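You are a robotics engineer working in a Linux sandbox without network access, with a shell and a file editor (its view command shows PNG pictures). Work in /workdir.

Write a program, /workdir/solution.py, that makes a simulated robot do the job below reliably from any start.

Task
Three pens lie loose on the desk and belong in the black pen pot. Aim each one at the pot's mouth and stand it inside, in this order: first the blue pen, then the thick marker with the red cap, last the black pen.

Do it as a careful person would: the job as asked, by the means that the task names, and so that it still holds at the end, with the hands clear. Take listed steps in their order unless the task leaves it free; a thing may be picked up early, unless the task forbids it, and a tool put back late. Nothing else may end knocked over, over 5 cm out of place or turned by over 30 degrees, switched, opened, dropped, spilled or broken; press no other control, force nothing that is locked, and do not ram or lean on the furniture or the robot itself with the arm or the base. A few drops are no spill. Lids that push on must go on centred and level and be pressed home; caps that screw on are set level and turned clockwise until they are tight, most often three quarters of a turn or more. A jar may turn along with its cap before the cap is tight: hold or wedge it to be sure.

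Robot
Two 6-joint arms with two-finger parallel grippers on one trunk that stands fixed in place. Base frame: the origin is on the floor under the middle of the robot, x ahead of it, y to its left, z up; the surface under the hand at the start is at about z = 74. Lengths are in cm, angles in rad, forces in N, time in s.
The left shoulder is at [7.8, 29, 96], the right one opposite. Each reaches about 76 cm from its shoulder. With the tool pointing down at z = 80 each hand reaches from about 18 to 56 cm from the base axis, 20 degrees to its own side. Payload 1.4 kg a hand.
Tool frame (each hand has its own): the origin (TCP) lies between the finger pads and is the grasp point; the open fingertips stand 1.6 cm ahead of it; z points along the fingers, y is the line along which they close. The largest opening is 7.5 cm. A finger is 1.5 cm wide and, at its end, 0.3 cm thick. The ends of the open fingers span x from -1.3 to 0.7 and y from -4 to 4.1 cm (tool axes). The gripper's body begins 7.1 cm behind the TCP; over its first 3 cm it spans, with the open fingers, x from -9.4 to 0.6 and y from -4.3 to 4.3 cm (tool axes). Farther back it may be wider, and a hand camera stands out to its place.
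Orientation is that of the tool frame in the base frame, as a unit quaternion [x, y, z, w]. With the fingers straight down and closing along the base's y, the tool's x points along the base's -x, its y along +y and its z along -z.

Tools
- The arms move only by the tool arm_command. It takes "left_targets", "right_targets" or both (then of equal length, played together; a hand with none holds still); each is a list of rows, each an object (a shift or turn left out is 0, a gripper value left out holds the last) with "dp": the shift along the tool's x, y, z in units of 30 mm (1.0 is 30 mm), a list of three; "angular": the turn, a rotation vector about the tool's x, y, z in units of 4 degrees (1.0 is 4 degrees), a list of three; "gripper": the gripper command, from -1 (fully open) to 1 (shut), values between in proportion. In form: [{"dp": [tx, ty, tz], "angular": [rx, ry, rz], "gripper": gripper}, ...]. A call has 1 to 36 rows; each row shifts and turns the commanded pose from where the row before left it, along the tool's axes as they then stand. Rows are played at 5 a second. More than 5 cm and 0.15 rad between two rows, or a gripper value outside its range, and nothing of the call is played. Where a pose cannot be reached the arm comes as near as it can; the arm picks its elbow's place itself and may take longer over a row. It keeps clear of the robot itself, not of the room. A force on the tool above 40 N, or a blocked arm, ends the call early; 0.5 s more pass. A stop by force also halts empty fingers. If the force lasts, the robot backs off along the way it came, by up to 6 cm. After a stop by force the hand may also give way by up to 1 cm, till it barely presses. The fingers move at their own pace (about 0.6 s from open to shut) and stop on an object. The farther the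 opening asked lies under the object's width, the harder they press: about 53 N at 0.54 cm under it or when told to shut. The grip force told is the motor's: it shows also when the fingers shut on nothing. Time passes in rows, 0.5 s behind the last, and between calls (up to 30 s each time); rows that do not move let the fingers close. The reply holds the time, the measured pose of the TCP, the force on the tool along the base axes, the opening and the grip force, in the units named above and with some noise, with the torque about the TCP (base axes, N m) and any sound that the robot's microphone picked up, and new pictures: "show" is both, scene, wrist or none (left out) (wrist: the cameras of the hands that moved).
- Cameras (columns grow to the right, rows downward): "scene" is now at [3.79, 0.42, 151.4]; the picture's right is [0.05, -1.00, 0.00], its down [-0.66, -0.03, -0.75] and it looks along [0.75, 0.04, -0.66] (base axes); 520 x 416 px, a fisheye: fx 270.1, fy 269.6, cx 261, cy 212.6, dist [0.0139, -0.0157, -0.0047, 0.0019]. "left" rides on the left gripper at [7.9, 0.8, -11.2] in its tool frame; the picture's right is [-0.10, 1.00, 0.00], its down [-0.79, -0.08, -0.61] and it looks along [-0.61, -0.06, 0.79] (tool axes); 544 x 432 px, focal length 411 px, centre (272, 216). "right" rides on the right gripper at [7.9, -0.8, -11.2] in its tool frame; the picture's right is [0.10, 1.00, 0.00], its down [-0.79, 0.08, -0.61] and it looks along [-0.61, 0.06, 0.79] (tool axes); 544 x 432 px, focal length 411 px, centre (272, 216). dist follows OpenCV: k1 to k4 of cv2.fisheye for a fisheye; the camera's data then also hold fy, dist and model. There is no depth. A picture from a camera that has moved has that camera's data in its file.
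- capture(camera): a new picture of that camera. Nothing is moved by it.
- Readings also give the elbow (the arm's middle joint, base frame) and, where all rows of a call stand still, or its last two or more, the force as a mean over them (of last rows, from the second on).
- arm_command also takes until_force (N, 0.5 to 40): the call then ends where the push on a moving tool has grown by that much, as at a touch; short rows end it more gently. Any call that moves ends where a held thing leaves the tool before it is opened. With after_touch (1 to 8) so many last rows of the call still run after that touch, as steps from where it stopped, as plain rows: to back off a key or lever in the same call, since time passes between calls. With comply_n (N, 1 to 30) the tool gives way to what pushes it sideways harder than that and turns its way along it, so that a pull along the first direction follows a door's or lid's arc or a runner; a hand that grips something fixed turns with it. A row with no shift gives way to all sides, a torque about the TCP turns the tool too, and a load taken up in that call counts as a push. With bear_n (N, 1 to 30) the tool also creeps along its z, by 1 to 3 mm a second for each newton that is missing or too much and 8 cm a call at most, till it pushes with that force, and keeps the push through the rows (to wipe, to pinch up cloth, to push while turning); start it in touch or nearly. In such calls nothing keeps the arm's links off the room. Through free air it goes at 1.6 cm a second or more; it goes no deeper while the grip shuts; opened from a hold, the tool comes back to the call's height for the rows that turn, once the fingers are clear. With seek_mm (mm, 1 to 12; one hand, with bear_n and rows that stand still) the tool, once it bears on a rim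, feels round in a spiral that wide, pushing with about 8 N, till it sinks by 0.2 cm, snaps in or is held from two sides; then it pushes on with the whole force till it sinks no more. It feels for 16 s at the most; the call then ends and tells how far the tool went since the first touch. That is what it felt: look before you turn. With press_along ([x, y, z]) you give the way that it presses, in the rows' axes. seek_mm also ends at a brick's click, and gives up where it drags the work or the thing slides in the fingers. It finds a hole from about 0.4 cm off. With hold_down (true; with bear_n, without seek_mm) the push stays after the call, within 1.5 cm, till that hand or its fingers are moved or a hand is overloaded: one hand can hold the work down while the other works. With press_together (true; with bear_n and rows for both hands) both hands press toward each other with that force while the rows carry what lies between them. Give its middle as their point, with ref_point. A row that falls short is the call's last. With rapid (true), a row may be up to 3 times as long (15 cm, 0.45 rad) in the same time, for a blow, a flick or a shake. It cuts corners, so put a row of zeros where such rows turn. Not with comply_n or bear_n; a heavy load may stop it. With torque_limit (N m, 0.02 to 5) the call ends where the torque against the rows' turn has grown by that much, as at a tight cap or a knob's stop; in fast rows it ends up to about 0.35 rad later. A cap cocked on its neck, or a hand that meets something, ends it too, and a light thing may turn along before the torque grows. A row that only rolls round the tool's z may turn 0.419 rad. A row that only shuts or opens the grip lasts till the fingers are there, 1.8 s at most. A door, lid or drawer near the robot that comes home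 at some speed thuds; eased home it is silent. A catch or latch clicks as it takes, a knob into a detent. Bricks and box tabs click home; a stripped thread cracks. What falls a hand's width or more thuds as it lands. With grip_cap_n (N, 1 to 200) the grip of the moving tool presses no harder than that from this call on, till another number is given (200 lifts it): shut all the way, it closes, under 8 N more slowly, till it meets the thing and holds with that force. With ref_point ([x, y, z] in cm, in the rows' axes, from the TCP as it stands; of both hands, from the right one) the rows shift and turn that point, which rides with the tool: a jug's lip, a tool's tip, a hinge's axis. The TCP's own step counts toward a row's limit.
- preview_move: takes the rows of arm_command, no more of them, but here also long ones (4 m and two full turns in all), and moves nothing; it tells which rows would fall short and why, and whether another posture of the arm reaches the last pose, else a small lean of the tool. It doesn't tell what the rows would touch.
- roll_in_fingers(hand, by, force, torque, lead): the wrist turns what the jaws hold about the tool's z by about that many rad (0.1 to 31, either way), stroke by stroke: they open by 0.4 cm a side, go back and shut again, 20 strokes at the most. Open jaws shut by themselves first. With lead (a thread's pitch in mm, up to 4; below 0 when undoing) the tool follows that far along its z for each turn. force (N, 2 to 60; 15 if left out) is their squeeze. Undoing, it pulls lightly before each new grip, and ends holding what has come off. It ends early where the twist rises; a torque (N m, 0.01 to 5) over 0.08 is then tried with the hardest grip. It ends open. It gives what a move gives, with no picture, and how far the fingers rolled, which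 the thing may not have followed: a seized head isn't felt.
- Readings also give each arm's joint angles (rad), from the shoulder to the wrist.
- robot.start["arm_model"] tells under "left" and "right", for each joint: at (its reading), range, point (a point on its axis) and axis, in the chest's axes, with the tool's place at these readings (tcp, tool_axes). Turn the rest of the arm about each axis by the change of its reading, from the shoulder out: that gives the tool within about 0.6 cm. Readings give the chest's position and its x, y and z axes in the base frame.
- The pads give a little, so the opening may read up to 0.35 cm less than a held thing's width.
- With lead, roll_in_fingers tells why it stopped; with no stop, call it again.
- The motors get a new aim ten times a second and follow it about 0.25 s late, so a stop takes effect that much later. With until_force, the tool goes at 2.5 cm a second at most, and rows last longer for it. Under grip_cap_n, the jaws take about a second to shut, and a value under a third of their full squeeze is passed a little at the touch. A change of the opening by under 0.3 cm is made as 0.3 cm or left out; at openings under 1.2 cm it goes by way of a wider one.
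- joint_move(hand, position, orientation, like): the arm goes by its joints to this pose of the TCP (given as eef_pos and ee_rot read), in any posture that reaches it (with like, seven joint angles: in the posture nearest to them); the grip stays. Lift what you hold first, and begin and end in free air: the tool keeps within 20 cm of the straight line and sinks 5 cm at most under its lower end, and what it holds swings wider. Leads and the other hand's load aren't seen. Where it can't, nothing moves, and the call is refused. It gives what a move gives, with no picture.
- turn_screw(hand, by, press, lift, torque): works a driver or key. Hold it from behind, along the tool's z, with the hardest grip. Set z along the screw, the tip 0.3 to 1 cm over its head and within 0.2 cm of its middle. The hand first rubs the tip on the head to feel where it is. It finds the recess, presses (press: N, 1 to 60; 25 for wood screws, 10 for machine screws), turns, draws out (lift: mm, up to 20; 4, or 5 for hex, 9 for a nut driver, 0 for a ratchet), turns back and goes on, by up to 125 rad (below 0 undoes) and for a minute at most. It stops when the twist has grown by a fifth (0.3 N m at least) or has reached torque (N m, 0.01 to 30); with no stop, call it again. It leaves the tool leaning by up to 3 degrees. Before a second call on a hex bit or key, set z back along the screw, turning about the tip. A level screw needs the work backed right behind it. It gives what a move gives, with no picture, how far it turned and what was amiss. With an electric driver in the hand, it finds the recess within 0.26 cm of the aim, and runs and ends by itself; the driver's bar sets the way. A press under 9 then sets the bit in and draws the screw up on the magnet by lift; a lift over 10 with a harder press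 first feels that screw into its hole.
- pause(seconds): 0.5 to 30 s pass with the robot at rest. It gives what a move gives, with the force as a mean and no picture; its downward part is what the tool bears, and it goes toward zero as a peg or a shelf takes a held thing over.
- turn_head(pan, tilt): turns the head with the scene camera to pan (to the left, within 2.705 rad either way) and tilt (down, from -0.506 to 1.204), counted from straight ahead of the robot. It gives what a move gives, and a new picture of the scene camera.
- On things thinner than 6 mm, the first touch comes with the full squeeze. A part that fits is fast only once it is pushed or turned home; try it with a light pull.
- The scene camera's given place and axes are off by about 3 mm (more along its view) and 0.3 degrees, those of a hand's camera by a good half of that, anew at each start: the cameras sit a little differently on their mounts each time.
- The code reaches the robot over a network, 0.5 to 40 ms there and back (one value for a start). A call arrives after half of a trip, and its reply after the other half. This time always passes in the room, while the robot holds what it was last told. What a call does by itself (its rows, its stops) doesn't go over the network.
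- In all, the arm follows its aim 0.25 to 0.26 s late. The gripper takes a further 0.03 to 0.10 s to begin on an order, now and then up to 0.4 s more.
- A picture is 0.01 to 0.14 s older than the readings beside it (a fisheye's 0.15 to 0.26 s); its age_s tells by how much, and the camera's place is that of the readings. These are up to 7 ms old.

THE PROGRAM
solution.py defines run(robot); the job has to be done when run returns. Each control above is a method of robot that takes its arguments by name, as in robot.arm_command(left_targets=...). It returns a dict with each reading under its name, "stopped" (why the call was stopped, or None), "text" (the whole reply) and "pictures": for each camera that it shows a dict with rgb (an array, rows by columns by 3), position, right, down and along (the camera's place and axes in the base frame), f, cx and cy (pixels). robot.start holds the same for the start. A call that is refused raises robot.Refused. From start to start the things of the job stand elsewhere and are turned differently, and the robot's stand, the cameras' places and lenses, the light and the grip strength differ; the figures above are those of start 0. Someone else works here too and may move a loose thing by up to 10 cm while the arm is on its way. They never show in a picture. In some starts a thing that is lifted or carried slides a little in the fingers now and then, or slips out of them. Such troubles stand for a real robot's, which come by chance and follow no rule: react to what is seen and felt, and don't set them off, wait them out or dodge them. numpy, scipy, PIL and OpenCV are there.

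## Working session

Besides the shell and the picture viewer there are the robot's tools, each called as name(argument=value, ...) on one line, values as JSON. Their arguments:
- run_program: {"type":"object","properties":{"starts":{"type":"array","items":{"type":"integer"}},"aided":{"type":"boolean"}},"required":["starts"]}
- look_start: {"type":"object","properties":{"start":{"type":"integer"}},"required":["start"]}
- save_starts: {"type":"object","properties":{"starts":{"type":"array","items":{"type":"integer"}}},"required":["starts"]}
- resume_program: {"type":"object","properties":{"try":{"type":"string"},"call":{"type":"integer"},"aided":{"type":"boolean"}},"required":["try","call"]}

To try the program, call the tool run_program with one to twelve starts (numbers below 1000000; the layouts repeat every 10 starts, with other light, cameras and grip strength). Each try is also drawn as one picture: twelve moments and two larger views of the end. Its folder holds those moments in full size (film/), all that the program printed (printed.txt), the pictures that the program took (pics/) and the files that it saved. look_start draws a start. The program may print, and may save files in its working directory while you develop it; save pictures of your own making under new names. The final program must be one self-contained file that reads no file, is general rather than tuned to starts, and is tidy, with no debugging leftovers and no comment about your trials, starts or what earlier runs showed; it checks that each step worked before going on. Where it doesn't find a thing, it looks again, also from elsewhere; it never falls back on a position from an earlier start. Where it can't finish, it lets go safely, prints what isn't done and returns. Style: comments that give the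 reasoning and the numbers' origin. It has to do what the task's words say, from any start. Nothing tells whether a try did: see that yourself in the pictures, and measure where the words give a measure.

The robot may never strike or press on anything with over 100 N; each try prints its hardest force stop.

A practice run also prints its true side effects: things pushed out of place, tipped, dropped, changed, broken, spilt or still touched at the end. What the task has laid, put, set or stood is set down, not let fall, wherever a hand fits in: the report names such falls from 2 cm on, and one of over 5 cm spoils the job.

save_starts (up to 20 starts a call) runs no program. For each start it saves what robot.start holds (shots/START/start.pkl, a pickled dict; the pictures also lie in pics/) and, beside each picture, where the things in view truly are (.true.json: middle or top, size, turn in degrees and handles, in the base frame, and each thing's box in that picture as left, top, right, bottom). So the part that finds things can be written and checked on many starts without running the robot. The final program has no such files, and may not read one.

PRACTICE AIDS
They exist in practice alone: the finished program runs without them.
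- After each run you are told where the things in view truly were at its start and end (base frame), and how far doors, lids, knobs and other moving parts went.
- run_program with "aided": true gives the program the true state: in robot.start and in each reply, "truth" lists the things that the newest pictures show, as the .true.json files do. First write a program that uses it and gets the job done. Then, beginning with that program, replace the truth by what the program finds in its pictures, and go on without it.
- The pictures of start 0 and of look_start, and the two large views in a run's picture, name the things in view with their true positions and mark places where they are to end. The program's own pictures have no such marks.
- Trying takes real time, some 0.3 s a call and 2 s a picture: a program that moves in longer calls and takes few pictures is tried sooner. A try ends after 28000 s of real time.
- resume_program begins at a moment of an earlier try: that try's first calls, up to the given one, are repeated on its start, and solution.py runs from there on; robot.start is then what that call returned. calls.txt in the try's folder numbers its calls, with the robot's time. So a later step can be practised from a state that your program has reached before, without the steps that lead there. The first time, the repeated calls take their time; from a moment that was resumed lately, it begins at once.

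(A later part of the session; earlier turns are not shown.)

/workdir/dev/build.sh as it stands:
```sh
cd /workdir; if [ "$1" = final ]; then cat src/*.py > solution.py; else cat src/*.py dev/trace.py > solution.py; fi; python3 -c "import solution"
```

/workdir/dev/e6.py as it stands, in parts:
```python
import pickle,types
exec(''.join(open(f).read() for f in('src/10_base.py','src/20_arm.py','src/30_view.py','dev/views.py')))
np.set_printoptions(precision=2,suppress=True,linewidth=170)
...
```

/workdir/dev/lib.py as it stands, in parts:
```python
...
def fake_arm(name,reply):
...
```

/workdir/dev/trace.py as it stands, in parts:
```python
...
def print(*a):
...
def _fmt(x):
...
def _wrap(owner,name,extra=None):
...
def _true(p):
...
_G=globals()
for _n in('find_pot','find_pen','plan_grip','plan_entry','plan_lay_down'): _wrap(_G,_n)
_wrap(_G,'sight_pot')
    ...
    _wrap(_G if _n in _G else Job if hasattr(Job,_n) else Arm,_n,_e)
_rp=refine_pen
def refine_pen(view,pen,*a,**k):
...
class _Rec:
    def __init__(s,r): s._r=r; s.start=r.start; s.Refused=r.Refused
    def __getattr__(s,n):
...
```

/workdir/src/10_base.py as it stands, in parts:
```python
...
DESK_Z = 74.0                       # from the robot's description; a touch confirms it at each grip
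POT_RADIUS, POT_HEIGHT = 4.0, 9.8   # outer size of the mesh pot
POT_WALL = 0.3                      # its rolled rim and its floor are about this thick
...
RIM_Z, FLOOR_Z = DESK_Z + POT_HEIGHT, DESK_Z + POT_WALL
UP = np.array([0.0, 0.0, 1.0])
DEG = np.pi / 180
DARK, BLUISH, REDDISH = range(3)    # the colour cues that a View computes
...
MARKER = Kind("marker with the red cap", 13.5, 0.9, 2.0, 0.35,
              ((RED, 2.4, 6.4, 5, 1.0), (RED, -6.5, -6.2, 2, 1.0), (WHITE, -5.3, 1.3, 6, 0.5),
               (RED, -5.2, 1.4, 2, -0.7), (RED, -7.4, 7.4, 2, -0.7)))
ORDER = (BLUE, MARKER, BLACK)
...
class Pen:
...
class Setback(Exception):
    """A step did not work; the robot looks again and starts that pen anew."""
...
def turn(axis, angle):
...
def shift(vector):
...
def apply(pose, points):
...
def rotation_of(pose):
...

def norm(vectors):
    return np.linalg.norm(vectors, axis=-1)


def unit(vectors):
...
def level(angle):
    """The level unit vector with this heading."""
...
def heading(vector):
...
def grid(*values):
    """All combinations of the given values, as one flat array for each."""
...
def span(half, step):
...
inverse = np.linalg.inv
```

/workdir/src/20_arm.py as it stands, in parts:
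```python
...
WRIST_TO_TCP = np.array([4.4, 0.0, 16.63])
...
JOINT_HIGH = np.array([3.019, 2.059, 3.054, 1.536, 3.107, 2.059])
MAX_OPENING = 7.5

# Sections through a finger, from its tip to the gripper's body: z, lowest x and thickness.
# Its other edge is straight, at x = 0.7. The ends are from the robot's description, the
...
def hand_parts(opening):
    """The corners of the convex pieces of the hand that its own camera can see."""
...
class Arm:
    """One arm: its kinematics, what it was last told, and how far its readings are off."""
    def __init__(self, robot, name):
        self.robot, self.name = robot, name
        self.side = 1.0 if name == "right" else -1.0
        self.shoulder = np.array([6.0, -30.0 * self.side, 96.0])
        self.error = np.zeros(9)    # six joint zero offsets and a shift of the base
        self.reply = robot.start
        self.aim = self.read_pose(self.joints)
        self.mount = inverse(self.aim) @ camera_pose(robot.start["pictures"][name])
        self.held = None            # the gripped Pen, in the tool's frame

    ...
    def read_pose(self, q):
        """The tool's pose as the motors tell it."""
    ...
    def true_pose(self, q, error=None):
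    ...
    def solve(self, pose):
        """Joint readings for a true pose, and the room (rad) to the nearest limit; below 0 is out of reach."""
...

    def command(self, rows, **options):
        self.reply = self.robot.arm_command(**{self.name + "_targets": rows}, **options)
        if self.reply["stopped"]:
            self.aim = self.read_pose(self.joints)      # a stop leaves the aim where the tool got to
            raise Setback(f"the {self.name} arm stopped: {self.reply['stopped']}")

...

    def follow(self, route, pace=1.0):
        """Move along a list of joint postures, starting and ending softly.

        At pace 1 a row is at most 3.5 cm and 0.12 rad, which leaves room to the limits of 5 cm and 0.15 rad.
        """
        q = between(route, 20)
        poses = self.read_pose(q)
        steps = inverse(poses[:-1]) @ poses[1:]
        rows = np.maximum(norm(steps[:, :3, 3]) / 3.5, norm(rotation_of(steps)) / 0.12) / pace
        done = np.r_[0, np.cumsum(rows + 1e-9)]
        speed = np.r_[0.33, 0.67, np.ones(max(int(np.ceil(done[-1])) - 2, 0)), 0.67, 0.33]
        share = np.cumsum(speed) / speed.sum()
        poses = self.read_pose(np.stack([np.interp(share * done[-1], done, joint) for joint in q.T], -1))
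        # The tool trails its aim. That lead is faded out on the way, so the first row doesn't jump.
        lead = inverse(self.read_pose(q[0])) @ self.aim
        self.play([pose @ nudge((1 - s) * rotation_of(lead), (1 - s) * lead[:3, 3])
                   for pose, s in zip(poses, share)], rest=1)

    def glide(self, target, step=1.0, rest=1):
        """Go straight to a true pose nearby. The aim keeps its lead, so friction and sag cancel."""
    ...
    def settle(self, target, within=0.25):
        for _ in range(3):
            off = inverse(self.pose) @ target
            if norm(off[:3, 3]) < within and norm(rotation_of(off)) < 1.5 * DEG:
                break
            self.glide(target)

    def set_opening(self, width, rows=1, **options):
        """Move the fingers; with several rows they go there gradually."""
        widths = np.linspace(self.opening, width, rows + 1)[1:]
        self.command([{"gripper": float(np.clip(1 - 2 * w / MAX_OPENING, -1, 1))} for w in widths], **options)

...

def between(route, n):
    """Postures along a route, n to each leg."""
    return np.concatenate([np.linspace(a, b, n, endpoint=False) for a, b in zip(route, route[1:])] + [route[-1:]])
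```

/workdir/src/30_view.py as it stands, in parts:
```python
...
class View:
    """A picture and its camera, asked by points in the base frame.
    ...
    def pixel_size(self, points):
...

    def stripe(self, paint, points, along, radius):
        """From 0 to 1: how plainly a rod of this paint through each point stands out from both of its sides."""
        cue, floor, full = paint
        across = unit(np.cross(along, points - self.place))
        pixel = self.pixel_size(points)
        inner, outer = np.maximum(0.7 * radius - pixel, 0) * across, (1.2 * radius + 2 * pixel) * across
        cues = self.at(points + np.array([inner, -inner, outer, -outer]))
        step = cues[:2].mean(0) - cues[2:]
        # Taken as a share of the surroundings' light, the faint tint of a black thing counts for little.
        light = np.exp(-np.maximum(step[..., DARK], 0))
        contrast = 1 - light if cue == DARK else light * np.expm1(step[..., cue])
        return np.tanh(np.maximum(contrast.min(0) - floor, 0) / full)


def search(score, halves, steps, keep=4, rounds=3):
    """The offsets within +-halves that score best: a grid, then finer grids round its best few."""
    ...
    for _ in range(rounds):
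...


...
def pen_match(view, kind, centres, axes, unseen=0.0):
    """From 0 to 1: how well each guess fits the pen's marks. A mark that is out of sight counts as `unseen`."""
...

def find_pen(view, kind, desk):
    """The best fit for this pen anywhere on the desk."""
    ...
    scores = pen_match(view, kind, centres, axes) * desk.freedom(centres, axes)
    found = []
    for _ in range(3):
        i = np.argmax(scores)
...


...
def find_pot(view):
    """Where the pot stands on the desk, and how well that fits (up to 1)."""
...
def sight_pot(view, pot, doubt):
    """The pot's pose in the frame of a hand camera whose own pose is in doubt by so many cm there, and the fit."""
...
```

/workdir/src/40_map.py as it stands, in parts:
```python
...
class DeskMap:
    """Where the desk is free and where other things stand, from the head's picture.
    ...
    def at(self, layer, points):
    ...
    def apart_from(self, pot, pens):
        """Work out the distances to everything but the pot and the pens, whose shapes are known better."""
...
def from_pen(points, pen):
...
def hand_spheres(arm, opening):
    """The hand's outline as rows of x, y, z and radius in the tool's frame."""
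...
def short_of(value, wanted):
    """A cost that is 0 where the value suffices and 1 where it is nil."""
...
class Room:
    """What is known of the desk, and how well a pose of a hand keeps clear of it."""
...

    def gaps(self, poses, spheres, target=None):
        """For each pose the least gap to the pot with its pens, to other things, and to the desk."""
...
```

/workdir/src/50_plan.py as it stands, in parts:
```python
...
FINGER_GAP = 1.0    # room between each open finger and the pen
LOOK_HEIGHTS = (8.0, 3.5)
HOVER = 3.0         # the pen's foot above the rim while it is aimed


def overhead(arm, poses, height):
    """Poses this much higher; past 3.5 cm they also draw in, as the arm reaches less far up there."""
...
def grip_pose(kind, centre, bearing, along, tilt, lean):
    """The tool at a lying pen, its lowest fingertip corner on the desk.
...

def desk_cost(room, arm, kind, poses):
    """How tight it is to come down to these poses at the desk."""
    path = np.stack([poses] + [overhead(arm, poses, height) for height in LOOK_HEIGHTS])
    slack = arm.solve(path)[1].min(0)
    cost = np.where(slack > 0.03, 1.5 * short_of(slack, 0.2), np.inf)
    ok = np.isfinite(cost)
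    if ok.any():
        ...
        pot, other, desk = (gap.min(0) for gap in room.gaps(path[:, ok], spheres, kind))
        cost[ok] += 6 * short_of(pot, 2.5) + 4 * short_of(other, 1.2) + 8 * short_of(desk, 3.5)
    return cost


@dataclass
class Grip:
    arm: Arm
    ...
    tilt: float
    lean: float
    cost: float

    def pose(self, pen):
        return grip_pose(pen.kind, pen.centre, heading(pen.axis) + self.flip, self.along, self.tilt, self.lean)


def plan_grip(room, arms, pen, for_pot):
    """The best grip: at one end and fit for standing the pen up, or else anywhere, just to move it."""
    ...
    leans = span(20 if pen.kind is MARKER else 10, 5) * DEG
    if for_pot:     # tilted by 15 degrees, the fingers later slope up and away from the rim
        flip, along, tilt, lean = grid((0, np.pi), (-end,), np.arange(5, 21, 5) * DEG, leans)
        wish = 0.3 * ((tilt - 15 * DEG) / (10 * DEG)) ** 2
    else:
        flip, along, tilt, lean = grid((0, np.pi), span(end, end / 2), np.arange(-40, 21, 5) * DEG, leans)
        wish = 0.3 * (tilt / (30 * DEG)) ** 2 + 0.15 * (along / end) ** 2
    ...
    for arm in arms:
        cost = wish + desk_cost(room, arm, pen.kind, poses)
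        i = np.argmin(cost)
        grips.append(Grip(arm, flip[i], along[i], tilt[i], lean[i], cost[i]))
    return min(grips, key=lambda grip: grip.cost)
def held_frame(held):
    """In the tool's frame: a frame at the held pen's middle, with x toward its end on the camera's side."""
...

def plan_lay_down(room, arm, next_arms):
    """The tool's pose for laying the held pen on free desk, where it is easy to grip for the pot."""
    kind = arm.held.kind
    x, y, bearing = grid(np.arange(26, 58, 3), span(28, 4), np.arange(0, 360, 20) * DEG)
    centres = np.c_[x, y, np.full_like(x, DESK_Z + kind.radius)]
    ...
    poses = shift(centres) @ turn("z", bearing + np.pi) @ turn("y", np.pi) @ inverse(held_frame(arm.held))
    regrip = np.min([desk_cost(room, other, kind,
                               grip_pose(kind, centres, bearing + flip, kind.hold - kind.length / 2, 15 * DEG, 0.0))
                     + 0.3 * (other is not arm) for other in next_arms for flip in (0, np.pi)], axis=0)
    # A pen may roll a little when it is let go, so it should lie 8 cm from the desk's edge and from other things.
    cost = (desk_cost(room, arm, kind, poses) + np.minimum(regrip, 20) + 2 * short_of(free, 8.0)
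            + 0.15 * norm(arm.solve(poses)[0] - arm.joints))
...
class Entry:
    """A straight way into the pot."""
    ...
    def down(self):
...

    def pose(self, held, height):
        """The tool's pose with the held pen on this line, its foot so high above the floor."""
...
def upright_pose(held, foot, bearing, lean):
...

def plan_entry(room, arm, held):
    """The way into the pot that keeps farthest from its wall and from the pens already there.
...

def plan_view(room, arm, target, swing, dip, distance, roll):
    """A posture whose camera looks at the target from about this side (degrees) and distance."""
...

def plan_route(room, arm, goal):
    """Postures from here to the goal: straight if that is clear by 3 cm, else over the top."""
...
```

View /workdir/dev/t.png

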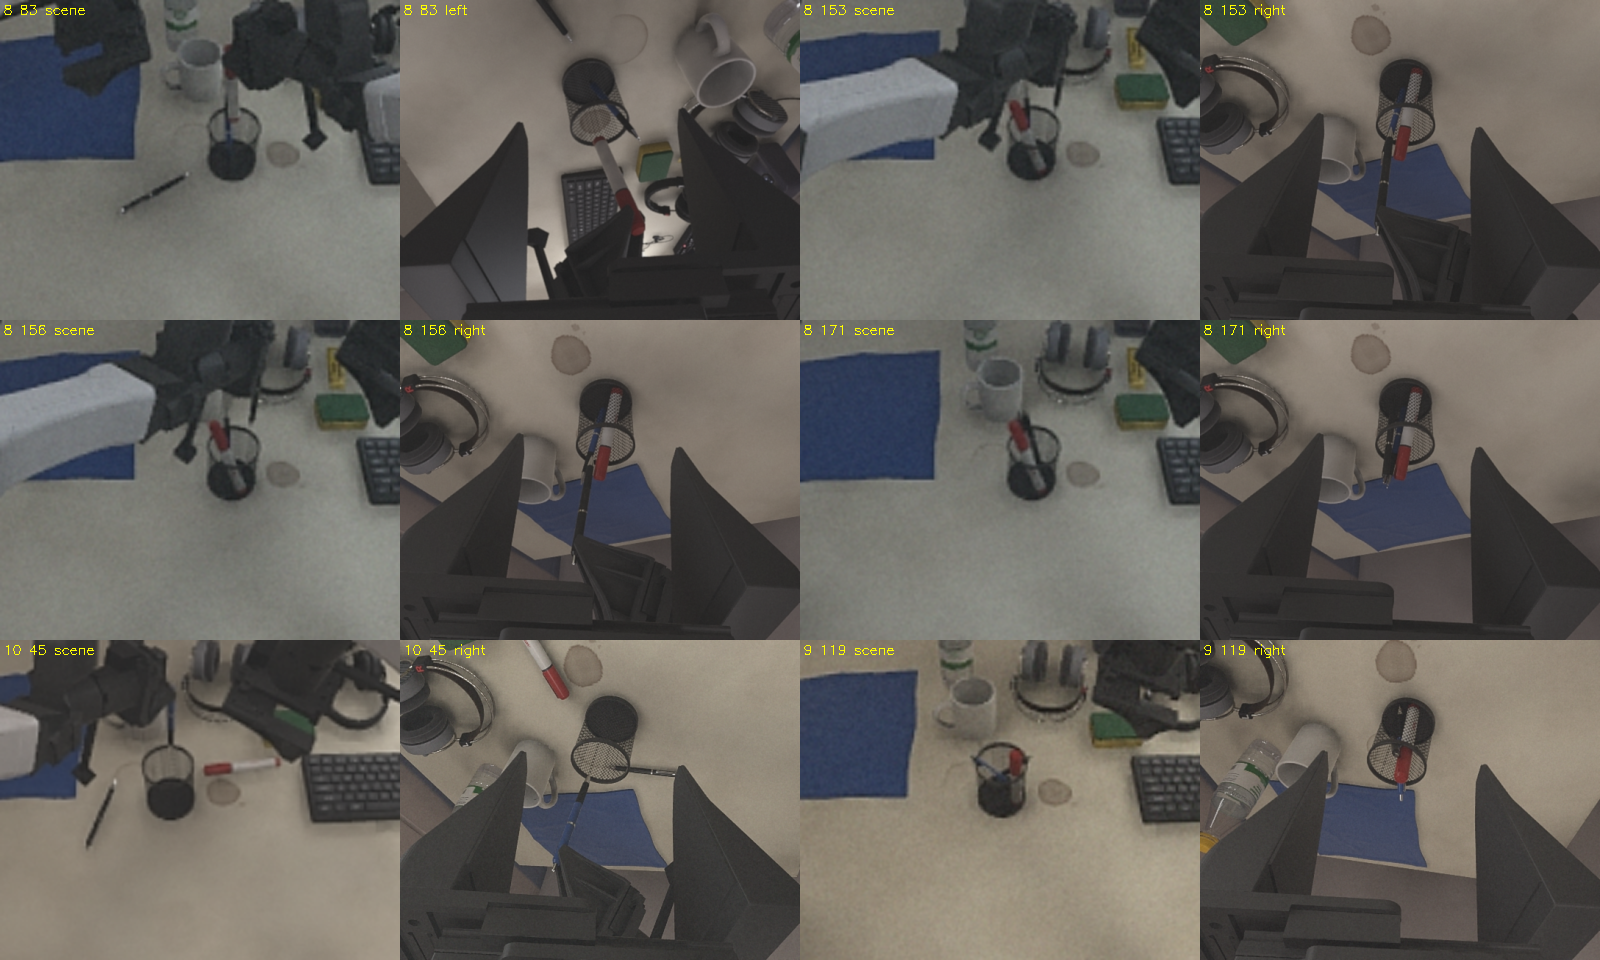

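```bash
cd /workdir && cp -r src src_v1 && python3 - <<'E'
# ---------------- arm
s=open('src/20_arm.py').read()
a=s.index("    def command("); b=s.index("    def follow(")
s=s[:a]+'''    def command(self, rows, aim=None, **options):
        """Play rows that end at the given aim, and check that the tool got there."""
        try:
            self.reply = self.robot.arm_command(**{self.name + "_targets": rows}, **options)
        except self.robot.Refused as refusal:
            raise Setback(f"the {self.name} arm refused a move ({refusal})") from None
        self.aim = self.aim if aim is None else aim
        reached = self.read_pose(self.joints)
        # Sag and a light touch hold the tool back by 1.5 cm at most; twice that means that the call was cut short.
        if self.reply["stopped"] or not is_near(reached, self.aim, 3.0, 10 * DEG):
            self.aim = reached
            raise Setback(f"the {self.name} arm stopped ({self.reply['stopped'] or 'short of its aim'})")

    def play(self, aims, rest=0):
        """Send the tool through these motor-frame poses, one row each, then stand still for some rows."""
        aims = np.array([self.aim, *aims] + [aims[-1]] * rest)
        steps = inverse(aims[:-1]) @ aims[1:]
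        rows = [{"dp": (step[:3, 3] / 3.0).tolist(), "angular": (rotation_of(step) / (4 * DEG)).tolist()}
                for step in steps]
        for first in range(0, len(rows), 36):           # 36 rows are the most for one call
            self.command(rows[first:first + 36], aims[min(first + 36, len(rows))])

'''+s[b:]
s=s.replace('''            off = inverse(self.pose) @ target
            if norm(off[:3, 3]) < within and norm(rotation_of(off)) < 1.5 * DEG:
''','''            if is_near(self.pose, target, within, 1.5 * DEG):
''')
a=s.index("    def set_opening("); b=s.index("def between(")
s=s[:a]+'''    def set_opening(self, width, **options):
        self.command([{"gripper": float(np.clip(1 - 2 * width / MAX_OPENING, -1, 1))}], **options)

    def look(self, show="wrist"):
        self.command([{}], show=show)
        return self.view()

    def view(self):
        """The last picture of this hand's camera, placed with the arm's calibration."""
        hand = [apply(inverse(self.mount), part) for part in hand_parts(self.opening)]
        return View(self.reply["pictures"][self.name], self.pose @ self.mount, hand)

    def parked(self, ahead=26.0):
        """High in front of its shoulder, the hand is out of the head's view and the other hand's way."""
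        return self.solve(shift([ahead, -32.0 * self.side, 100.0]) @ turn("y", np.pi - 0.15))[0]


'''+s[b:]
open('src/20_arm.py','w').write(s)

s=open('src/10_base.py').read()
s=s.replace('''def norm(vectors):''','''def is_near(pose, other, distance, angle):
    off = inverse(pose) @ other
    return norm(off[:3, 3]) < distance and norm(rotation_of(off)) < angle


def norm(vectors):''')
s=s.replace("UP = np.array","POT_DEPTH = RIM_Z - FLOOR_Z\nUP = np.array")
open('src/10_base.py','w').write(s)

# ---------------- view
s=open('src/30_view.py').read()
a=s.index("    def stripe("); b=s.index("def search(")
s=s[:a]+'''    def across_rod(self, points, along, radius):
        """For a rod through each point: two points just within its outline, and two past the shadow beside it."""
        across = unit(np.cross(along, points - self.place))
        inner, outer = np.maximum(0.7 * radius - self.pixel_size(points), 0) * across, (radius + 0.7) * across
        return points + np.array([inner, -inner, outer, -outer])

    def stripe(self, paint, points, along, radius):
        """From 0 to 1: how plainly a rod of this paint through each point stands out from both of its sides."""
        cue, floor, full = paint
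        cues = self.at(self.across_rod(points, along, radius))
        step = cues[:2].mean(0) - cues[2:]
        # Taken as a share of the surroundings' light, the faint tint of a black thing counts for little.
        light = np.exp(-np.maximum(step[..., DARK], 0))
        contrast = 1 - light if cue == DARK else light * np.expm1(step[..., cue])
        return np.tanh(np.maximum(np.fmin(*contrast) - floor, 0) / full)

    def new_stripe(self, before, points, along, radius):
        """The same for a rod of any colour that an earlier view from the same place lacks."""
        samples = self.across_rod(points, along, radius)
        change = (self.at(samples) - before.at(samples)) * np.float32([1, 2, 2])    # tints vary less than light
        # A shadow or another exposure changes both sides alike; the edge of a bigger thing doesn't.
        contrast = norm(change[:2].mean(0) - change[2:]).min(0) - 0.5 * norm(change[2] - change[3])
        return np.tanh(np.maximum(contrast - 0.03, 0) / 0.15)


'''+s[b:]
s+='''

def find_held(views, befores, pose, held):
    """Where a pen really is in the tool's frame: it may have slid or swung, and the arm's readings are off.

    Clutter lies behind it, so it is told both by its paint and by being new since the views before.
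    """
    frame = held_frame(held)[:3, :3]
    # From 2 cm past the fingers to the pen's foot, and two points beyond, where it must have ended.
    half = held.kind.length / 2
    along = np.sign(held.axis[0]) * np.r_[np.linspace(held.kind.hold + 2 - half, half - 1, 10), half + 0.5, half + 1.5]
    weights = np.r_[np.full(10, 0.1), -0.1, -0.1]

    def guesses(t):
        swing = turn("y", t[:, 3])      # about the line between the pads
        return apply(swing, held.centre - PAD) + PAD + t[:, :3] @ frame.T, apply(swing, held.axis)

    def match(t):
        centres, axes = guesses(t)
        centres, axes = apply(pose, centres), axes @ pose[:3, :3].T
        points = centres[:, None] + along[:, None] * axes[:, None]
        fits = [pen_match(view, held.kind, centres, axes, unseen=0.2) for view in views]
        fits += [np.nan_to_num(view.new_stripe(before, points, axes[:, None], held.kind.radius), nan=0.2) @ weights
                 for view, before in zip(views, befores)]
        return np.mean(fits, axis=0) - 0.015 * np.sum((t / [1.5, 1.2, 1.2, 25 * DEG]) ** 2, axis=1)

    best, score = search(match, (1.5, 1.5, 1.5, 50 * DEG), (1.5, 0.5, 0.5, 4 * DEG), keep=6)
    centres, axes = guesses(best[None])
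    return Pen(held.kind, centres[0], axes[0], score)


def find_standing(views, pot, kind):
    """The best fit for this pen between the pot's floor and its mouth, either way up."""
    inner = POT_RADIUS - kind.radius

    def guesses(t, way_up):
        foot = pot + np.c_[t[:, :2], np.full(len(t), POT_WALL)]
        axes = unit(np.c_[t[:, 2:] - t[:, :2], np.full(len(t), POT_DEPTH)])
        return foot + kind.length / 2 * axes, way_up * axes

    def match(t, way_up):
        scores = np.full(len(t), -1.0)
        inside = (norm(t[:, :2]) < inner) & (norm(t[:, 2:]) < inner)
        scores[inside] = np.mean([pen_match(view, kind, *guesses(t[inside], way_up)) for view in views], axis=0)
        return scores

    found = []
    for way_up in (1, -1):
        best, score = search(lambda t: match(t, way_up), [inner] * 4, (0.9, 0.9, 0.5, 0.5))
        centres, axes = guesses(best[None], way_up)
        found.append(Pen(kind, centres[0], axes[0], score))
    return max(found, key=lambda pen: pen.score)
'''
open('src/30_view.py','w').write(s)

s=open('src/20_arm.py').read()
s=s.replace("MAX_OPENING = 7.5\n","MAX_OPENING = 7.5\nPAD = np.array([0.0, 0.0, 1.0])     # where a pen taken from the desk crosses the fingers\n")
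open('src/20_arm.py','w').write(s)

# ---------------- plan
s=open('src/50_plan.py').read()
s=s.replace("HOVER = 3.0         # the pen's foot above the rim while it is aimed\n","")
s=s.replace('''def desk_cost(room, arm, kind, poses):
    """How tight it is to come down to these poses at the desk."""''','''def desk_cost(room, arm, kind, poses, watched):
    """How tight it is to come down to these poses at the desk, with the other hand watching the pot or parked."""''')
s=s.replace("cost = np.where(slack > 0.03, 1.5 * short_of(slack, 0.2), np.inf)\n    ok","cost = np.where(slack > 0.02, 2 * short_of(slack, 0.2), np.inf)\n    ok")
s=s.replace('''        cost[ok] += 6 * short_of(pot, 2.5) + 4 * short_of(other, 1.2) + 8 * short_of(desk, 3.5)
''','''        cost[ok] += 6 * short_of(pot, 2.5) + 4 * short_of(other, 1.2) + 8 * short_of(desk, 3.5)
        # The hands meet when their middle lines are 10 cm apart.
        spine = np.linspace(0, -1.45, 4)[:, None] * WRIST_TO_TCP
        theirs = apply(arm.other.true_pose(plan_watch(room, arm.other) if watched else arm.other.parked()), spine)
        cost[ok] += 20 * short_of(norm(apply(path[:, ok], spine)[..., None, :] - theirs).min((0, 2, 3)) - 10, 8.0)
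''')
s=s.replace("cost = wish + desk_cost(room, arm, pen.kind, poses)","cost = wish + desk_cost(room, arm, pen.kind, poses, for_pot) + 0.1 * norm(arm.solve(poses)[0] - arm.joints)")
s=s.replace("    lean: float\n    cost: float\n\n    def pose(self, pen)","    lean: float\n    for_pot: bool\n    cost: float\n\n    def pose(self, pen)").replace("lean[i], cost[i]))","lean[i], for_pot, cost[i]))")
s=s.replace("np.arange(26, 58, 3)","np.arange(33, 58, 3)")
s=s.replace('''    regrip = np.min([desk_cost(room, other, kind,
                               grip_pose(kind, centres, bearing + flip, kind.hold - kind.length / 2, 15 * DEG, 0.0))
                     + 0.3 * (other is not arm) for other in next_arms for flip in (0, np.pi)], axis=0)''','''    regrip = np.min([desk_cost(room, other, kind, usual_grip(kind, centres, bearing + flip), True)
                     for other in arms_for_pot(room, arm, kind) or [arm] for flip in (0, np.pi)], axis=0)''')
s=s.replace("def plan_lay_down(room, arm, next_arms)","def plan_lay_down(room, arm)").replace("desk_cost(room, arm, kind, poses) + np.minimum","desk_cost(room, arm, kind, poses, False) + np.minimum")
s=s.replace('''def desk_cost(''','''def usual_grip(kind, centre, bearing):
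    return grip_pose(kind, centre, bearing, kind.hold - kind.length / 2, USUAL_TILT, 0.0)


def desk_cost(''').replace("LOOK_HEIGHTS = (8.0, 3.5)\n","LOOK_HEIGHTS = (8.0, 3.5)\nUSUAL_TILT = 15 * DEG   # so gripped, the fingers later slope up and away from the rim\n")
s=s.replace("    if for_pot:     # tilted by 15 degrees, the fingers later slope up and away from the rim\n","    if for_pot:\n").replace("((tilt - 15 * DEG) / (10 * DEG))","((tilt - USUAL_TILT) / (10 * DEG))")
a=s.index("def plan_entry("); b=s.index("def plan_view(")
s=s[:a]+'''def plan_entry(room, arm, held, blocked=()):
    """The way into the pot that keeps farthest from its wall, the pens already there and points found blocked.

    The pen had best lean a little away from the hand: once let go it then rests on the far rim, clear of the fingers.
    """
    x, y, swing, lean = grid(span(2.4, 0.4), span(2.4, 0.4), np.arange(-15, 46, 15) * DEG,
                             np.array([-14, -8, -2, 4, 8, 13, 20]) * DEG)
    bearing = heading(room.pot - arm.shoulder) + arm.side * swing
    heights = np.r_[np.linspace(0, POT_DEPTH, 7), POT_DEPTH + np.array([1.5, 3.0, 4.5]), AIM_HEIGHTS[0]]
    line = (np.c_[room.pot[0] + x, room.pot[1] + y, np.full_like(x, FLOOR_Z)][:, None]
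            + heights[:, None] * (UP + np.tan(lean)[:, None] * level(bearing))[:, None])
    wall = POT_RADIUS - POT_WALL - held.kind.radius - norm(line[..., :2] - room.pot[:2])
    # Coming in 20 degrees from the side leaves the head's view of the pen open.
    cost = (5 * short_of(wall[:, 6], 2.0) + 2 * short_of(wall[:, 0], 1.5) + 0.01 * (x ** 2 + y ** 2)
            + 0.15 * ((swing - 20 * DEG) / (20 * DEG)) ** 2 + 0.1 * np.abs(lean - 8 * DEG) / (5 * DEG))
    for pen in room.standing.values():
        cost += 2 * short_of(from_pen(line, pen).min(1) - held.kind.radius, 1.2)
    for point in blocked:
        cost += 6 * short_of(norm(line - point).min(1), 2.5)
    low, high = (upright_pose(held, line[:, i], bearing, lean) for i in (0, -1))
    slack = np.minimum(arm.solve(low)[1], arm.solve(high)[1])
    cost = np.where(slack > 0.03, cost + 2 * short_of(slack, 0.2), np.inf)
    best = np.argsort(cost)[:1200]
    pot, other, desk = room.gaps(low[best], hand_spheres(arm, 2 * held.kind.radius + 1.0))
    cost = cost[best] + 4 * short_of(pot, 1.2) + 2 * short_of(other, 1.2) + 8 * short_of(desk, 3.0)
    i = best[np.argmin(cost)]
    return Entry(line[i, 0], bearing[i], lean[i], cost.min())


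def arms_for_pot(room, arm, kind):
    """Those of the two arms that can stand such a pen in the pot."""
    held = Pen(kind, np.zeros(3), level(0.0)).moved(inverse(usual_grip(kind, np.zeros(3), 0.0)))
    return [one for one in (arm, arm.other) if np.isfinite(plan_entry(room, one, held).cost)]


'''+s[b:]
s=s.replace("USUAL_TILT = ","""# Heights of a pen's foot over the pot's floor at which its aim is checked: 3 cm above
# the pens that stand 4.5 cm out of the pot, just above the rim, and just inside.
AIM_HEIGHTS = (POT_DEPTH + 7.5, POT_DEPTH + 1.5, POT_DEPTH - 2.5)
USUAL_TILT = """)
a=s.index("def plan_route(")
s=s[:a]+'''def plan_watch(room, arm):
    """The posture in which a hand sees the pot, and a pen above it, from the side."""
    return plan_view(arm, room.pot + 8 * UP, 40, 45, 43, 0)


def raised(arm, q, height):
    higher, slack = arm.solve(overhead(arm, arm.true_pose(q), height))
    return higher if slack > -0.02 else q - [0, height / 50, 0, 0, 0, 0]    # the hand is some 50 cm from the shoulder


def plan_route(room, arm, goal):
    """Postures from here to the goal: the shortest and lowest way that keeps clear of things."""
    spheres = swung = hand_spheres(arm, arm.opening)
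    if arm.held:    # a pen can swing in the fingers unnoticed, and must miss the pot even then
        fan = apply(turn("y", span(60, 20) * DEG), arm.held.points(6) - PAD) + PAD
        spheres, swung = (np.r_[spheres, np.c_[points, np.full(len(points), arm.held.kind.radius)]]
                          for points in (arm.held.points(), fan.reshape(-1, 3)))

    def cost(route):
        poses = arm.true_pose(between(route, 8))
        lowest = (apply(poses, spheres[:, :3])[..., 2] - spheres[:, 3]).min(-1) - DESK_Z
        risk = (2 * short_of(room.gaps(poses, swung)[0], 4.0) + short_of(room.gaps(poses, spheres)[1], 4.0)
                + short_of(lowest, 3.5))
        lengths = norm(np.diff(apply(poses, spheres[:, :3]), axis=0)).max(-1)
        return lengths @ (1 + 20 * (risk[1:] + risk[:-1]))

    start = arm.joints
    stations = [[[raised(arm, q, height)] if height else [] for height in heights]
                for q, heights in ((start, (0, 5, 11)), ((start + goal) / 2, (0, 5, 11, 18)), (goal, (0, 5, 11)))]
    return min(([start, *a, *b, *c, goal] for a, b, c in itertools.product(*stations)), key=cost)
'''
s=s.replace("def plan_view(room, arm,","def plan_view(arm,")
open('src/50_plan.py','w').write(s)
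E
cat > src/60_job.py <<'E'


# ------------------------------------------------------------------- the job

HEAD_TILT = 0.98    # puts the middle of the desk in the middle of the head's picture
GRIP_FORCE = 30     # N; ample for 20 g, and it holds a pen against the light push on the pot's floor
EMPTY = 0.15        # fingers that are shut farther than this hold nothing
POT_FOUND = 0.36    # the pot matches by 0.45 to 0.65, other black things by under 0.3
HELD_FOUND = 0.2
STANDING_FOUND = 0.33

# How large the arm's errors are expected to be: the wrist joints account for the 2 to 6 degrees.
ERROR_SPREAD = np.r_[np.array([2, 1.5, 1.5, 5, 2, 3]) * DEG, 1.5, 1.5, 1.5]


class Job:
    def __init__(self, robot):
        self.robot = robot
        right, left = self.arms = [Arm(robot, "right"), Arm(robot, "left")]
        right.other, left.other = left, right
        self.room = Room()
        self.sightings = {arm: [] for arm in self.arms}

    # -- moving about

    def travel(self, arm, goal):
        if np.abs(goal - arm.joints).max() > 0.03:
            route = plan_route(self.room, arm, goal) if self.room.map else [arm.joints, goal]
            arm.follow(route, pace=0.8 if arm.held else 1.0)

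    def park(self, arm, *ahead):
        self.travel(arm, arm.parked(*ahead))
        if not arm.held and arm.opening < MAX_OPENING - 0.3:
            arm.set_opening(MAX_OPENING)

    @staticmethod
    def feel_way(arm, target, down, beyond):
        """Go step by step along a line to so far beyond the target, or until something is touched.

        Returns how far past the target the tool got. Friction drowns a light touch in the force reading.
        But the arm is soft, about 5 N for each cm that it is held back, so a touch shows as the tool
        staying behind its aim: 0.45 cm are some 2.5 N.
        """
        behind = 0.0
        for _ in range(30):
            off = arm.pose[:3, 3] - target[:3, 3]
            past = off @ down
            if behind > 0.45 or past > beyond:
                break
            step = 0.7 if past < -1.7 else 0.35
            arm.play([shift(step * down - 0.5 * (off - past * down)) @ arm.aim])
            missed = step - (arm.pose[:3, 3] - target[:3, 3] - off) @ down
            behind = behind + missed if missed > 0.3 * step else 0.0
        return past

    # -- looking

    def note_pot(self, view):
        """Update the pot's place from the head's view. Returns whether it was found."""
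        pot, score = find_pot(view)
        if score > POT_FOUND:
            self.room.move_pot(pot)
        return score > POT_FOUND

    def survey(self):
        """Find the pot and the loose pens with the head, with the hands elsewhere if need be."""
        room = self.room
        for ahead in (26.0, 21.0, 31.0):
            for arm in self.arms:
                self.park(arm, ahead)
            view = View(self.robot.capture(camera="scene")["pictures"]["scene"])
            if self.note_pot(view):
                break
        else:
            raise Setback("the pot is not to be seen standing on the desk")
        desk = DeskMap(view)
        pens = [find_pen(view, kind, desk, room.pot) for kind in ORDER]
        room.lying = {pen.kind: pen for pen in pens if pen.score > pen.kind.found}
        room.standing = {kind: pen for kind, pen in room.standing.items() if kind not in room.lying}
        desk.apart_from(room.pot, room.lying.values())
        room.map = desk

    def sight(self, arm):
        """Look at the pot with the head and this hand, and fit the arm's errors so that they agree.

        Returns both views, or None if one of them does not show the pot.
        """
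        view = arm.look("both")
        head = View(arm.reply["pictures"]["scene"])
        if not self.note_pot(head):
            return None
        sightings = self.sightings[arm]
        seen, score = sight_pot(view, self.room.pot, 2.5 if len(sightings) > 1 else 4.5)
        if score < POT_FOUND:
            return None
        ends = np.array([[0], [POT_HEIGHT]]) * UP
        sightings[:] = [old for old in sightings if np.abs(old[0] - arm.joints).max() > 0.1]    # one to a posture
        sightings.append((arm.joints, self.room.pot + ends, apply(seen, ends)))

        def misfit(error):
            rows = [error / ERROR_SPREAD]
            for q, points, local in sightings:
                expected = apply(inverse(arm.true_pose(q, error) @ arm.mount), points)
                # Directions are good to a pixel or two (0.003 rad), distances to about 0.8 cm.
                rows += [(unit(expected) - unit(local)).ravel() / 0.003, (norm(expected) - norm(local)) / 0.8]
            return np.concatenate(rows)

        arm.error = least_squares(misfit, arm.error, loss="soft_l1", f_scale=2, x_scale=ERROR_SPREAD).x
        return head, arm.view()

    def calibrate(self, arm):
        """Three looks at the pot, with the wrist turned very differently, tell the joints' offsets apart."""
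        for side in ((-20, 60, 33, 40), (30, 55, 33, -50), (45, 40, 38, 10), (20, 45, 40, 30), (60, 55, 40, -20)):
            if len(self.sightings[arm]) < 3:
                self.travel(arm, plan_view(arm, self.room.pot + 2 * UP, *side))
                self.sight(arm)
        if len(self.sightings[arm]) < 2:
            raise Setback(f"the {arm.name} hand does not see the pot")
        self.park(arm)

    def watch(self, arm):
        self.travel(arm, plan_watch(self.room, arm))
        views = self.sight(arm)
        if not views:
            raise Setback("the pot is not where it was")
        return views

    def seek_pen(self, kind):
        """Look with the hands for a pen that the head does not see: in the pot, then over the desk from the sides."""
        room = self.room
        views = []
        for arm in self.arms:
            views += self.watch(arm)
            self.park(arm)
        pen = find_standing(views[1:], room.pot, kind)
        if pen.score > STANDING_FOUND:
            room.standing[kind] = pen
            return
        for arm in self.arms:
            for ahead, aside in ((8, 0), (-14, 10), (4, 22)):
                self.travel(arm, plan_view(arm, room.pot + [ahead, -aside * arm.side, 0], 20, 55, 44, 0))
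                pen = find_pen(arm.look(), kind, room.map, room.pot)
                if pen.score > kind.found:
                    room.lying[kind] = pen
                    room.map.apart_from(room.pot, room.lying.values())
                    break
            self.park(arm)
            if kind in room.lying:
                return
        raise Setback(f"the {kind.name} is not to be seen")

    # -- handling a pen

    def pick(self, grip, pen):
        arm, kind = grip.arm, pen.kind
        self.travel(arm, arm.solve(overhead(arm, grip.pose(pen), LOOK_HEIGHTS[0]))[0])
        # The hand's own camera guides the way down: from two heights, and again while the pen seems to shift.
        for step in range(4):
            found = refine_pen(arm.look(), pen, 2.5 if step == 0 else 1.2, (12 if step == 0 else 6) * DEG, unseen=0.5)
            if found.score < 0.45:
                raise Setback(f"the {kind.name} is no longer where it was seen")
            moved, pen = norm(found.centre - pen.centre), found
            if step and moved < 0.6:
                break
            self.room.lying[kind] = pen
            planned, grip = grip, plan_grip(self.room, [arm], pen, grip.for_pot, grip.flip)
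            if grip.cost > planned.cost + 3:
                raise Setback(f"the {kind.name} lies too awkwardly for this grip")
            if step == 0:
                arm.set_opening(2 * (kind.radius + FINGER_GAP))
            arm.glide(overhead(arm, grip.pose(pen), LOOK_HEIGHTS[1]))
        arm.glide(overhead(arm, grip.pose(pen), 1.2))
        if abs(self.feel_way(arm, grip.pose(pen), -UP, 2.0)) > 1.8:
            raise Setback(f"the fingertips did not meet the desk beside the {kind.name}")
        arm.set_opening(0.0, grip_cap_n=GRIP_FORCE)
        if not -0.45 < arm.opening - 2 * kind.radius < 0.5:     # the pads give up to 0.35 cm; a clip adds up to 0.3
            raise Setback(f"the fingers did not close on the {kind.name}")
        # The fingers have centred the pen, and it is as high above their tips as it was planned.
        slid = (arm.pose[:3, 3] - grip.pose(pen)[:3, 3]) @ pen.axis
        arm.held = pen.moved(inverse(shift(slid * pen.axis) @ grip.pose(pen)))
        del self.room.lying[kind]
        arm.glide(overhead(arm, arm.pose, 5.0))
        self.check_grip(arm)

    @staticmethod
    def check_grip(arm):
        if arm.opening < EMPTY:
            kind, arm.held = arm.held.kind, None
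            raise Setback(f"the {kind.name} slipped out of the fingers")

    @staticmethod
    def let_go(arm, play):
        width = 2 * arm.held.kind.radius + play
        arm.held = None
        arm.set_opening(width)

    def lay_down(self, arm):
        pose = plan_lay_down(self.room, arm)
        self.travel(arm, arm.solve(overhead(arm, pose, 4.5))[0])
        self.check_grip(arm)
        arm.glide(overhead(arm, pose, 1.2))
        self.feel_way(arm, pose, -UP, 2.0)
        self.room.lying[arm.held.kind] = arm.held.moved(pose)
        self.let_go(arm, 2 * FINGER_GAP)
        arm.glide(overhead(arm, arm.pose, 6.0))

    def observe(self, arm, held, befores):
        """Where the head and the other hand see the pen in this one. The pot's place is checked, too."""
        room = self.room
        self.check_grip(arm)
        view = arm.other.look("both")
        seen, score = sight_pot(view, room.pot, 2.5)
        if score < POT_FOUND:
            raise Setback("the pot is not where it was")
        rim = apply(view.pose @ seen, POT_HEIGHT * UP)
        room.move_pot(view.place + (rim - view.place) * (view.place[2] - RIM_Z) / (view.place[2] - rim[2])
                      - POT_HEIGHT * UP)
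        held = find_held([View(arm.other.reply["pictures"]["scene"]), view], befores, arm.pose, held)
        if held.score < HELD_FOUND:
            raise Setback(f"the {held.kind.name} is not to be seen in the fingers")
        return held

    def lower_in(self, arm, held, befores, blocked):
        """One go at aiming the held pen at the pot's mouth and lowering it. Returns the pen as last seen, and
        whether it has come to stand."""
        room = self.room
        entry, pot = plan_entry(room, arm, held, blocked), room.pot
        if entry.cost > 15:
            raise Setback(f"the {held.kind.name} can't go into the pot as it is held")
        for height in AIM_HEIGHTS:
            target = entry.pose(held, height)
            if height > POT_DEPTH:
                arm.settle(target)
            elif self.feel_way(arm, target, entry.down, -0.3) < -0.3:
                break
            held = self.observe(arm, held, befores)
            if entry.miss(foot_of(held, arm.pose) - (room.pot - pot)) > 1.3:
                return held, False
        else:
            # A pen that has slid down in the fingers, or rests on another's foot, stands up to 2 cm early.
            if self.feel_way(arm, entry.pose(held, 0.0), entry.down, 1.2) > -2.0:
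                return held, True
        blocked.append(foot_of(held, arm.pose))
        return held, False

    def lift_out(self, arm):
        """Rise straight up, until a pen in the fingers would clear those in the pot."""
        height = FLOOR_Z + AIM_HEIGHTS[0] + 11.5 - arm.pose[2, 3]       # 11.5 cm of it hang below the fingers
        for share in (1.0, 0.85, 0.7, 0.5):
            target = shift(share * height * UP) @ arm.pose
            if height > 1 and arm.solve(target)[1] > -0.05:
                return arm.glide(target, step=1.5)

    def stand(self, arm, befores):
        room, held = self.room, arm.held
        entry = plan_entry(room, arm, held)
        if not np.isfinite(entry.cost):
            raise Setback(f"the {held.kind.name} can't go into the pot as it is held")
        self.travel(arm, arm.solve(entry.pose(held, AIM_HEIGHTS[0]))[0])
        blocked = []
        for _ in range(4):
            held, stands = self.lower_in(arm, self.observe(arm, held, befores), befores, blocked)
            if stands:
                break
            self.lift_out(arm)
        else:
            raise Setback(f"the {held.kind.name} did not go into the pot")
        room.standing[held.kind] = held.moved(arm.pose)
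        self.let_go(arm, 1.2)
        arm.glide(shift(3 * UP - 4 * level(heading(arm.pose[:3, 2]))) @ arm.pose)
        self.park(arm)
        views = self.watch(arm.other)
        for kind in room.standing:
            room.standing[kind] = find_standing(views, room.pot, kind)

    def advance(self, kind):
        """Stand this pen in the pot or, if it lies badly for that, lay it where it lies well."""
        room = self.room
        pen = room.lying[kind]
        able = arms_for_pot(room, self.arms[0], kind)
        if not able:
            raise Setback("the pot is out of reach")
        grip, any_grip = plan_grip(room, able, pen, True), plan_grip(room, self.arms, pen, False)
        if not np.isfinite(any_grip.cost):
            raise Setback(f"the {kind.name} is out of reach")
        if grip.cost > any_grip.cost + 0.8:
            self.pick(any_grip, pen)
            self.lay_down(any_grip.arm)
        else:
            befores = self.watch(grip.arm.other)
            self.pick(grip, pen)
            self.stand(grip.arm, befores)

    def recover(self):
        """Free the hands after a setback: out of the pot or off the desk, and a pen still held is laid down."""
        for arm in self.arms:
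            place = arm.pose[:3, 3]
            if place[2] < DESK_Z + 5:
                if not arm.held:
                    arm.set_opening(max(arm.opening + 0.5, 3.0))
                arm.follow([arm.joints, raised(arm, arm.joints, 5.0)], pace=0.4)
            elif self.room.pot is not None and norm(place[:2] - self.room.pot[:2]) < 12 and arm.pose[2, 2] > -0.8:
                self.lift_out(arm)
        for arm in self.arms:
            if arm.held:
                self.check_grip(arm)
                self.park(arm.other)
                self.note_pot(View(self.robot.capture(camera="scene")["pictures"]["scene"]))
                self.lay_down(arm)

    def run(self):
        self.robot.turn_head(pan=0.0, tilt=HEAD_TILT)
        room, setbacks = self.room, 0
        for _ in range(24):     # a pen takes two rounds at most if nothing goes wrong
            try:
                self.recover()
                self.survey()
                left = [kind for kind in ORDER if kind not in room.standing]
                if not left:
                    print("All three pens stand in the pot.")
                    return
                if setbacks >= 10:
                    break
                for arm in self.arms:
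                    self.calibrate(arm)
                if left[0] not in room.lying:
                    self.seek_pen(left[0])
                if left[0] in room.lying:
                    self.advance(left[0])
            except Setback as setback:
                setbacks += 1
                print(f"Looking again: {setback}.")
                if setbacks > 11:
                    break
        print("Not done:", ", ".join(kind.name for kind in ORDER if kind not in room.standing) or "the final check")


def run(robot):
    Job(robot).run()
E
python3 - <<'E'
s=open('src/50_plan.py').read()
s=s.replace("def plan_grip(room, arms, pen, for_pot):","def plan_grip(room, arms, pen, for_pot, flips=(0, np.pi)):").replace("grid((0, np.pi), (-end,)","grid(flips, (-end,)").replace("grid((0, np.pi), span(end","grid(flips, span(end")
s=s.replace('''    def pose(self, held, height):''','''    def miss(self, point):
        return norm(np.cross(point - self.foot, self.down))

    def pose(self, held, height):''')
s=s.replace('''def plan_lay_down(''','''def foot_of(held, pose):
    return apply(pose @ held_frame(held), np.array([held.kind.length / 2, 0, 0]))


def plan_lay_down(''')
open('src/50_plan.py','w').write(s)
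s=open('src/60_job.py').read()
s=s.replace("grip.for_pot, grip.flip)","grip.for_pot, [grip.flip])")
open('src/60_job.py','w').write(s)
s=open('src/40_map.py').read()
s=s.replace('''    def gaps(self''','''    def move_pot(self, pot):
        self.standing = {kind: pen.moved(shift(pot - self.pot)) for kind, pen in self.standing.items()}
        self.pot = pot

    def gaps(self''')
open('src/40_map.py','w').write(s)
s=open('src/30_view.py').read()
s=s.replace("def find_pen(view, kind, desk):","def find_pen(view, kind, desk, pot):")
s=s.replace('''    found = []
    for _ in range(3):''','''    # What seems to lie through the pot's floor stands in the pot.
    reach = np.clip(np.sum((pot - centres) * axes, -1, keepdims=True), -kind.length / 2, kind.length / 2)
    scores[norm(centres + reach * axes - pot) < POT_RADIUS - 0.7] = -np.inf
    found = []
    for _ in range(3):''')
open('src/30_view.py','w').write(s)
s=open('src/20_arm.py').read()
s=s.replace("        self.held = None  ","        self.other = None           # the other Arm\n        self.held = None  ")
open('src/20_arm.py','w').write(s)

s=open('dev/trace.py').read()
a=s.index("for _n in('find_pot'"); b=s.index("_rp=refine_pen")
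s=s[:a]+'''for _n in('find_pot','find_pen','plan_grip','plan_entry','plan_lay_down','sight_pot'): _wrap(_G,_n)
_wrap(_G,'find_standing',lambda a,r:_true(r)); _wrap(_G,'find_held',lambda a,r:'was '+_fmt(a[3])+_true(r.moved(a[2]))+f" pot {_ST['job'].room.pot[:2]}")
_wrap(Job,'sight',lambda a,r:np.r_[a[1].error[:6]/DEG,a[1].error[6:]] if r else 'UNSEEN'); _wrap(Job,'pick',lambda a,r:_fmt([a[1].arm,a[1].arm.held]))
_wrap(Job,'feel_way'); Job.feel_way=staticmethod(Job.feel_way); _wrap(Job,'lower_in')
'''+s[b:]
s=s.replace("s._r=r; s.start=r.start; s.Refused=r.Refused","s._r=r; s.start=r.start; s.Refused=r.Refused")
open('dev/trace.py','w').write(s)
E
sh dev/build.sh
cat >> dev/lib.py <<'E'
def load(run): return pickle.load(open(f'/workdir/runs/{run}/log.pkl','rb'))
def arm_at(L,i,name):
    a=fake_arm(name,L[0][2]); a.reply=L[i][2]; a.error=L[i][3]['err'][name]; return a
def unpk(p): return p and Pen(ORDER[p[0]],p[1],p[2])
E
cat > dev/e19.py <<'E'
from lib import *
import re
for d in sorted(glob.glob(f'runs/{sys.argv[1]}_*')):
    run=d[5:]; L=load(run); o=''
    f=glob.glob(d+'/trace.txt')+[d+'/printed.txt']
    for l in open(f[0]):
        m=re.match(r'\[(\d+)\] refine <(.....) \[([^]]*)\] \[([^]]*)\]',l)
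        if not m: continue
        i=int(m[1]); k=[k for k in ORDER if k.name[:5]==m[2]][0]; c=np.array(m[3].split(),float); h=list(L[i][2]['pictures'])[0]
        t=min([t for t in L[i][2]['truth'] if t['name']==('marker pen' if k is MARKER else 'pen')],key=lambda t:norm(t['centre']-c)); ax=level(t['yaw']*DEG)
        tp=[t for t in L[0][2]['truth'] if t['name']=='pen pot'][0]['centre']; bias=(L[6][3]['pot']-tp)*[1,1,0]
        tc=t['centre']+bias-(0 if k is MARKER else .45)*ax; gone=norm(tc-c)>4.5
        g=Pen(k,(c if gone else tc)+[.4,-.4,0],level(t['yaw']*DEG+.04)); r=refine_pen(arm_at(L,i,h).view(),g,2.5,12*DEG,unseen=.5); e=r.centre-tc
        o+=' %s%s%.2f(%.1f,%.1f,%.0f)'%('GONE' if gone else '',k.name[2],r.score,e@ax,e@np.cross(UP,ax),np.degrees(np.cross(ax,r.axis)[2]))
    print(run,o)
E
python3 dev/e19.py 006
```

```text
006_start1  u0.94(-0.3,-0.2,-1) u0.93(-0.5,-0.2,-1) u0.79(0.1,0.7,-3) u0.76(0.2,0.7,-2) r0.62(1.4,-0.4,6) r0.77(1.8,0.8,-1) r0.76(1.0,0.4,1) r0.79(1.7,0.6,1) r0.69(-0.1,-0.2,-1) r0.67(-0.3,-0.2,-1)
006_start10  u0.69(0.1,0.7,-1) GONEu0.43(-1.7,7.6,0) u0.82(-0.0,0.3,0) u0.83(0.2,0.5,3) r0.85(0.6,0.2,2) r0.91(0.4,0.2,0) r0.72(-0.8,0.2,-0) r0.67(-0.9,0.3,1) a0.80(0.5,0.3,-3) a0.81(0.7,0.3,-1) a0.81(0.6,0.3,-2) a0.80(0.5,0.3,-3) a0.81(0.7,0.4,-0) a0.80(0.5,0.3,-3) a0.81(0.7,0.3,-3) a0.81(0.6,0.3,-2) a0.81(0.8,0.4,0)
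006_start2  u0.75(-0.0,-0.4,3) u0.75(-0.1,-0.6,3) r0.83(-0.1,0.3,3) r0.82(0.1,0.7,4) r0.61(0.4,0.6,3) r0.70(0.0,0.9,3) r0.69(-0.2,0.9,3) a0.79(-0.7,0.3,2) a0.78(-0.9,0.4,0)
006_start3  u0.76(0.2,0.1,1) u0.75(0.5,0.1,0) r0.87(-1.0,0.3,2) r0.85(-1.1,0.4,2) r0.81(0.7,-0.3,1) r0.79(0.2,-0.2,-1) a0.77(1.2,0.3,1) a0.77(0.0,0.4,0)
006_start4  u0.74(0.4,-0.1,-3) u0.74(0.3,-0.1,-3) r0.83(1.1,-0.1,-2) r0.74(1.4,-0.5,-6) r0.72(-0.5,-0.7,-2) r0.64(-1.0,-0.6,-1) a0.83(0.5,0.7,1) a0.86(-0.0,1.0,1) a0.84(0.1,1.0,1) a0.86(0.0,1.0,1) a0.85(-0.0,0.7,0) a0.84(-0.0,0.9,1) a0.83(0.0,1.0,1) a0.83(0.3,0.6,1) a0.84(0.5,0.8,1) a0.87(0.5,1.0,-0) a0.76(-1.4,-0.4,0) a0.75(-1.3,-0.5,-4)
006_start5  u0.88(-0.5,0.2,2) u0.85(-0.5,0.0,2) r0.93(0.5,0.0,2) r0.86(0.8,-0.0,0) r0.58(-0.1,0.2,3) r0.65(-0.2,0.2,2) a0.67(0.3,-0.2,-1) a0.83(0.2,-0.4,5) a0.61(2.4,-0.1,4) a0.83(0.3,-0.5,2) a0.88(-0.1,-0.1,3) a0.77(-0.1,-0.0,4)
006_start6  u0.83(-0.1,0.7,5) u0.84(-0.0,0.6,4) r0.86(-0.5,0.3,3) r0.87(-1.0,0.3,4) r0.85(-0.9,0.3,4) r0.68(-0.5,0.7,3) r0.67(-0.6,0.7,4) a0.78(-0.1,-0.3,1) a0.82(-0.1,-0.2,2) a0.75(-0.3,-0.3,1) a0.73(0.4,-0.3,0)
006_start7  u0.71(0.3,0.1,-0) u0.75(0.5,0.1,-1) r0.70(-0.2,-0.5,-2) r0.69(-0.5,-0.5,-2)
006_start8  u0.71(0.0,-0.1,-0) GONEu0.42(-2.7,4.2,-0) u0.71(-0.0,-0.2,-1) u0.75(0.3,-0.1,-0) r0.77(-0.0,0.1,0) r0.77(0.1,0.2,-0) a0.86(-0.1,-0.1,-3) a0.85(-0.1,-0.1,-3) a0.75(-1.0,-0.3,-0) a0.75(-0.1,-0.3,0)
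006_start9  u0.84(-0.2,-0.5,-2) u0.85(-0.4,-0.6,-3) r0.78(0.5,0.7,-2) r0.77(0.3,0.8,-3) a0.77(-1.1,0.2,-1) a0.76(-0.4,0.1,-0)
```

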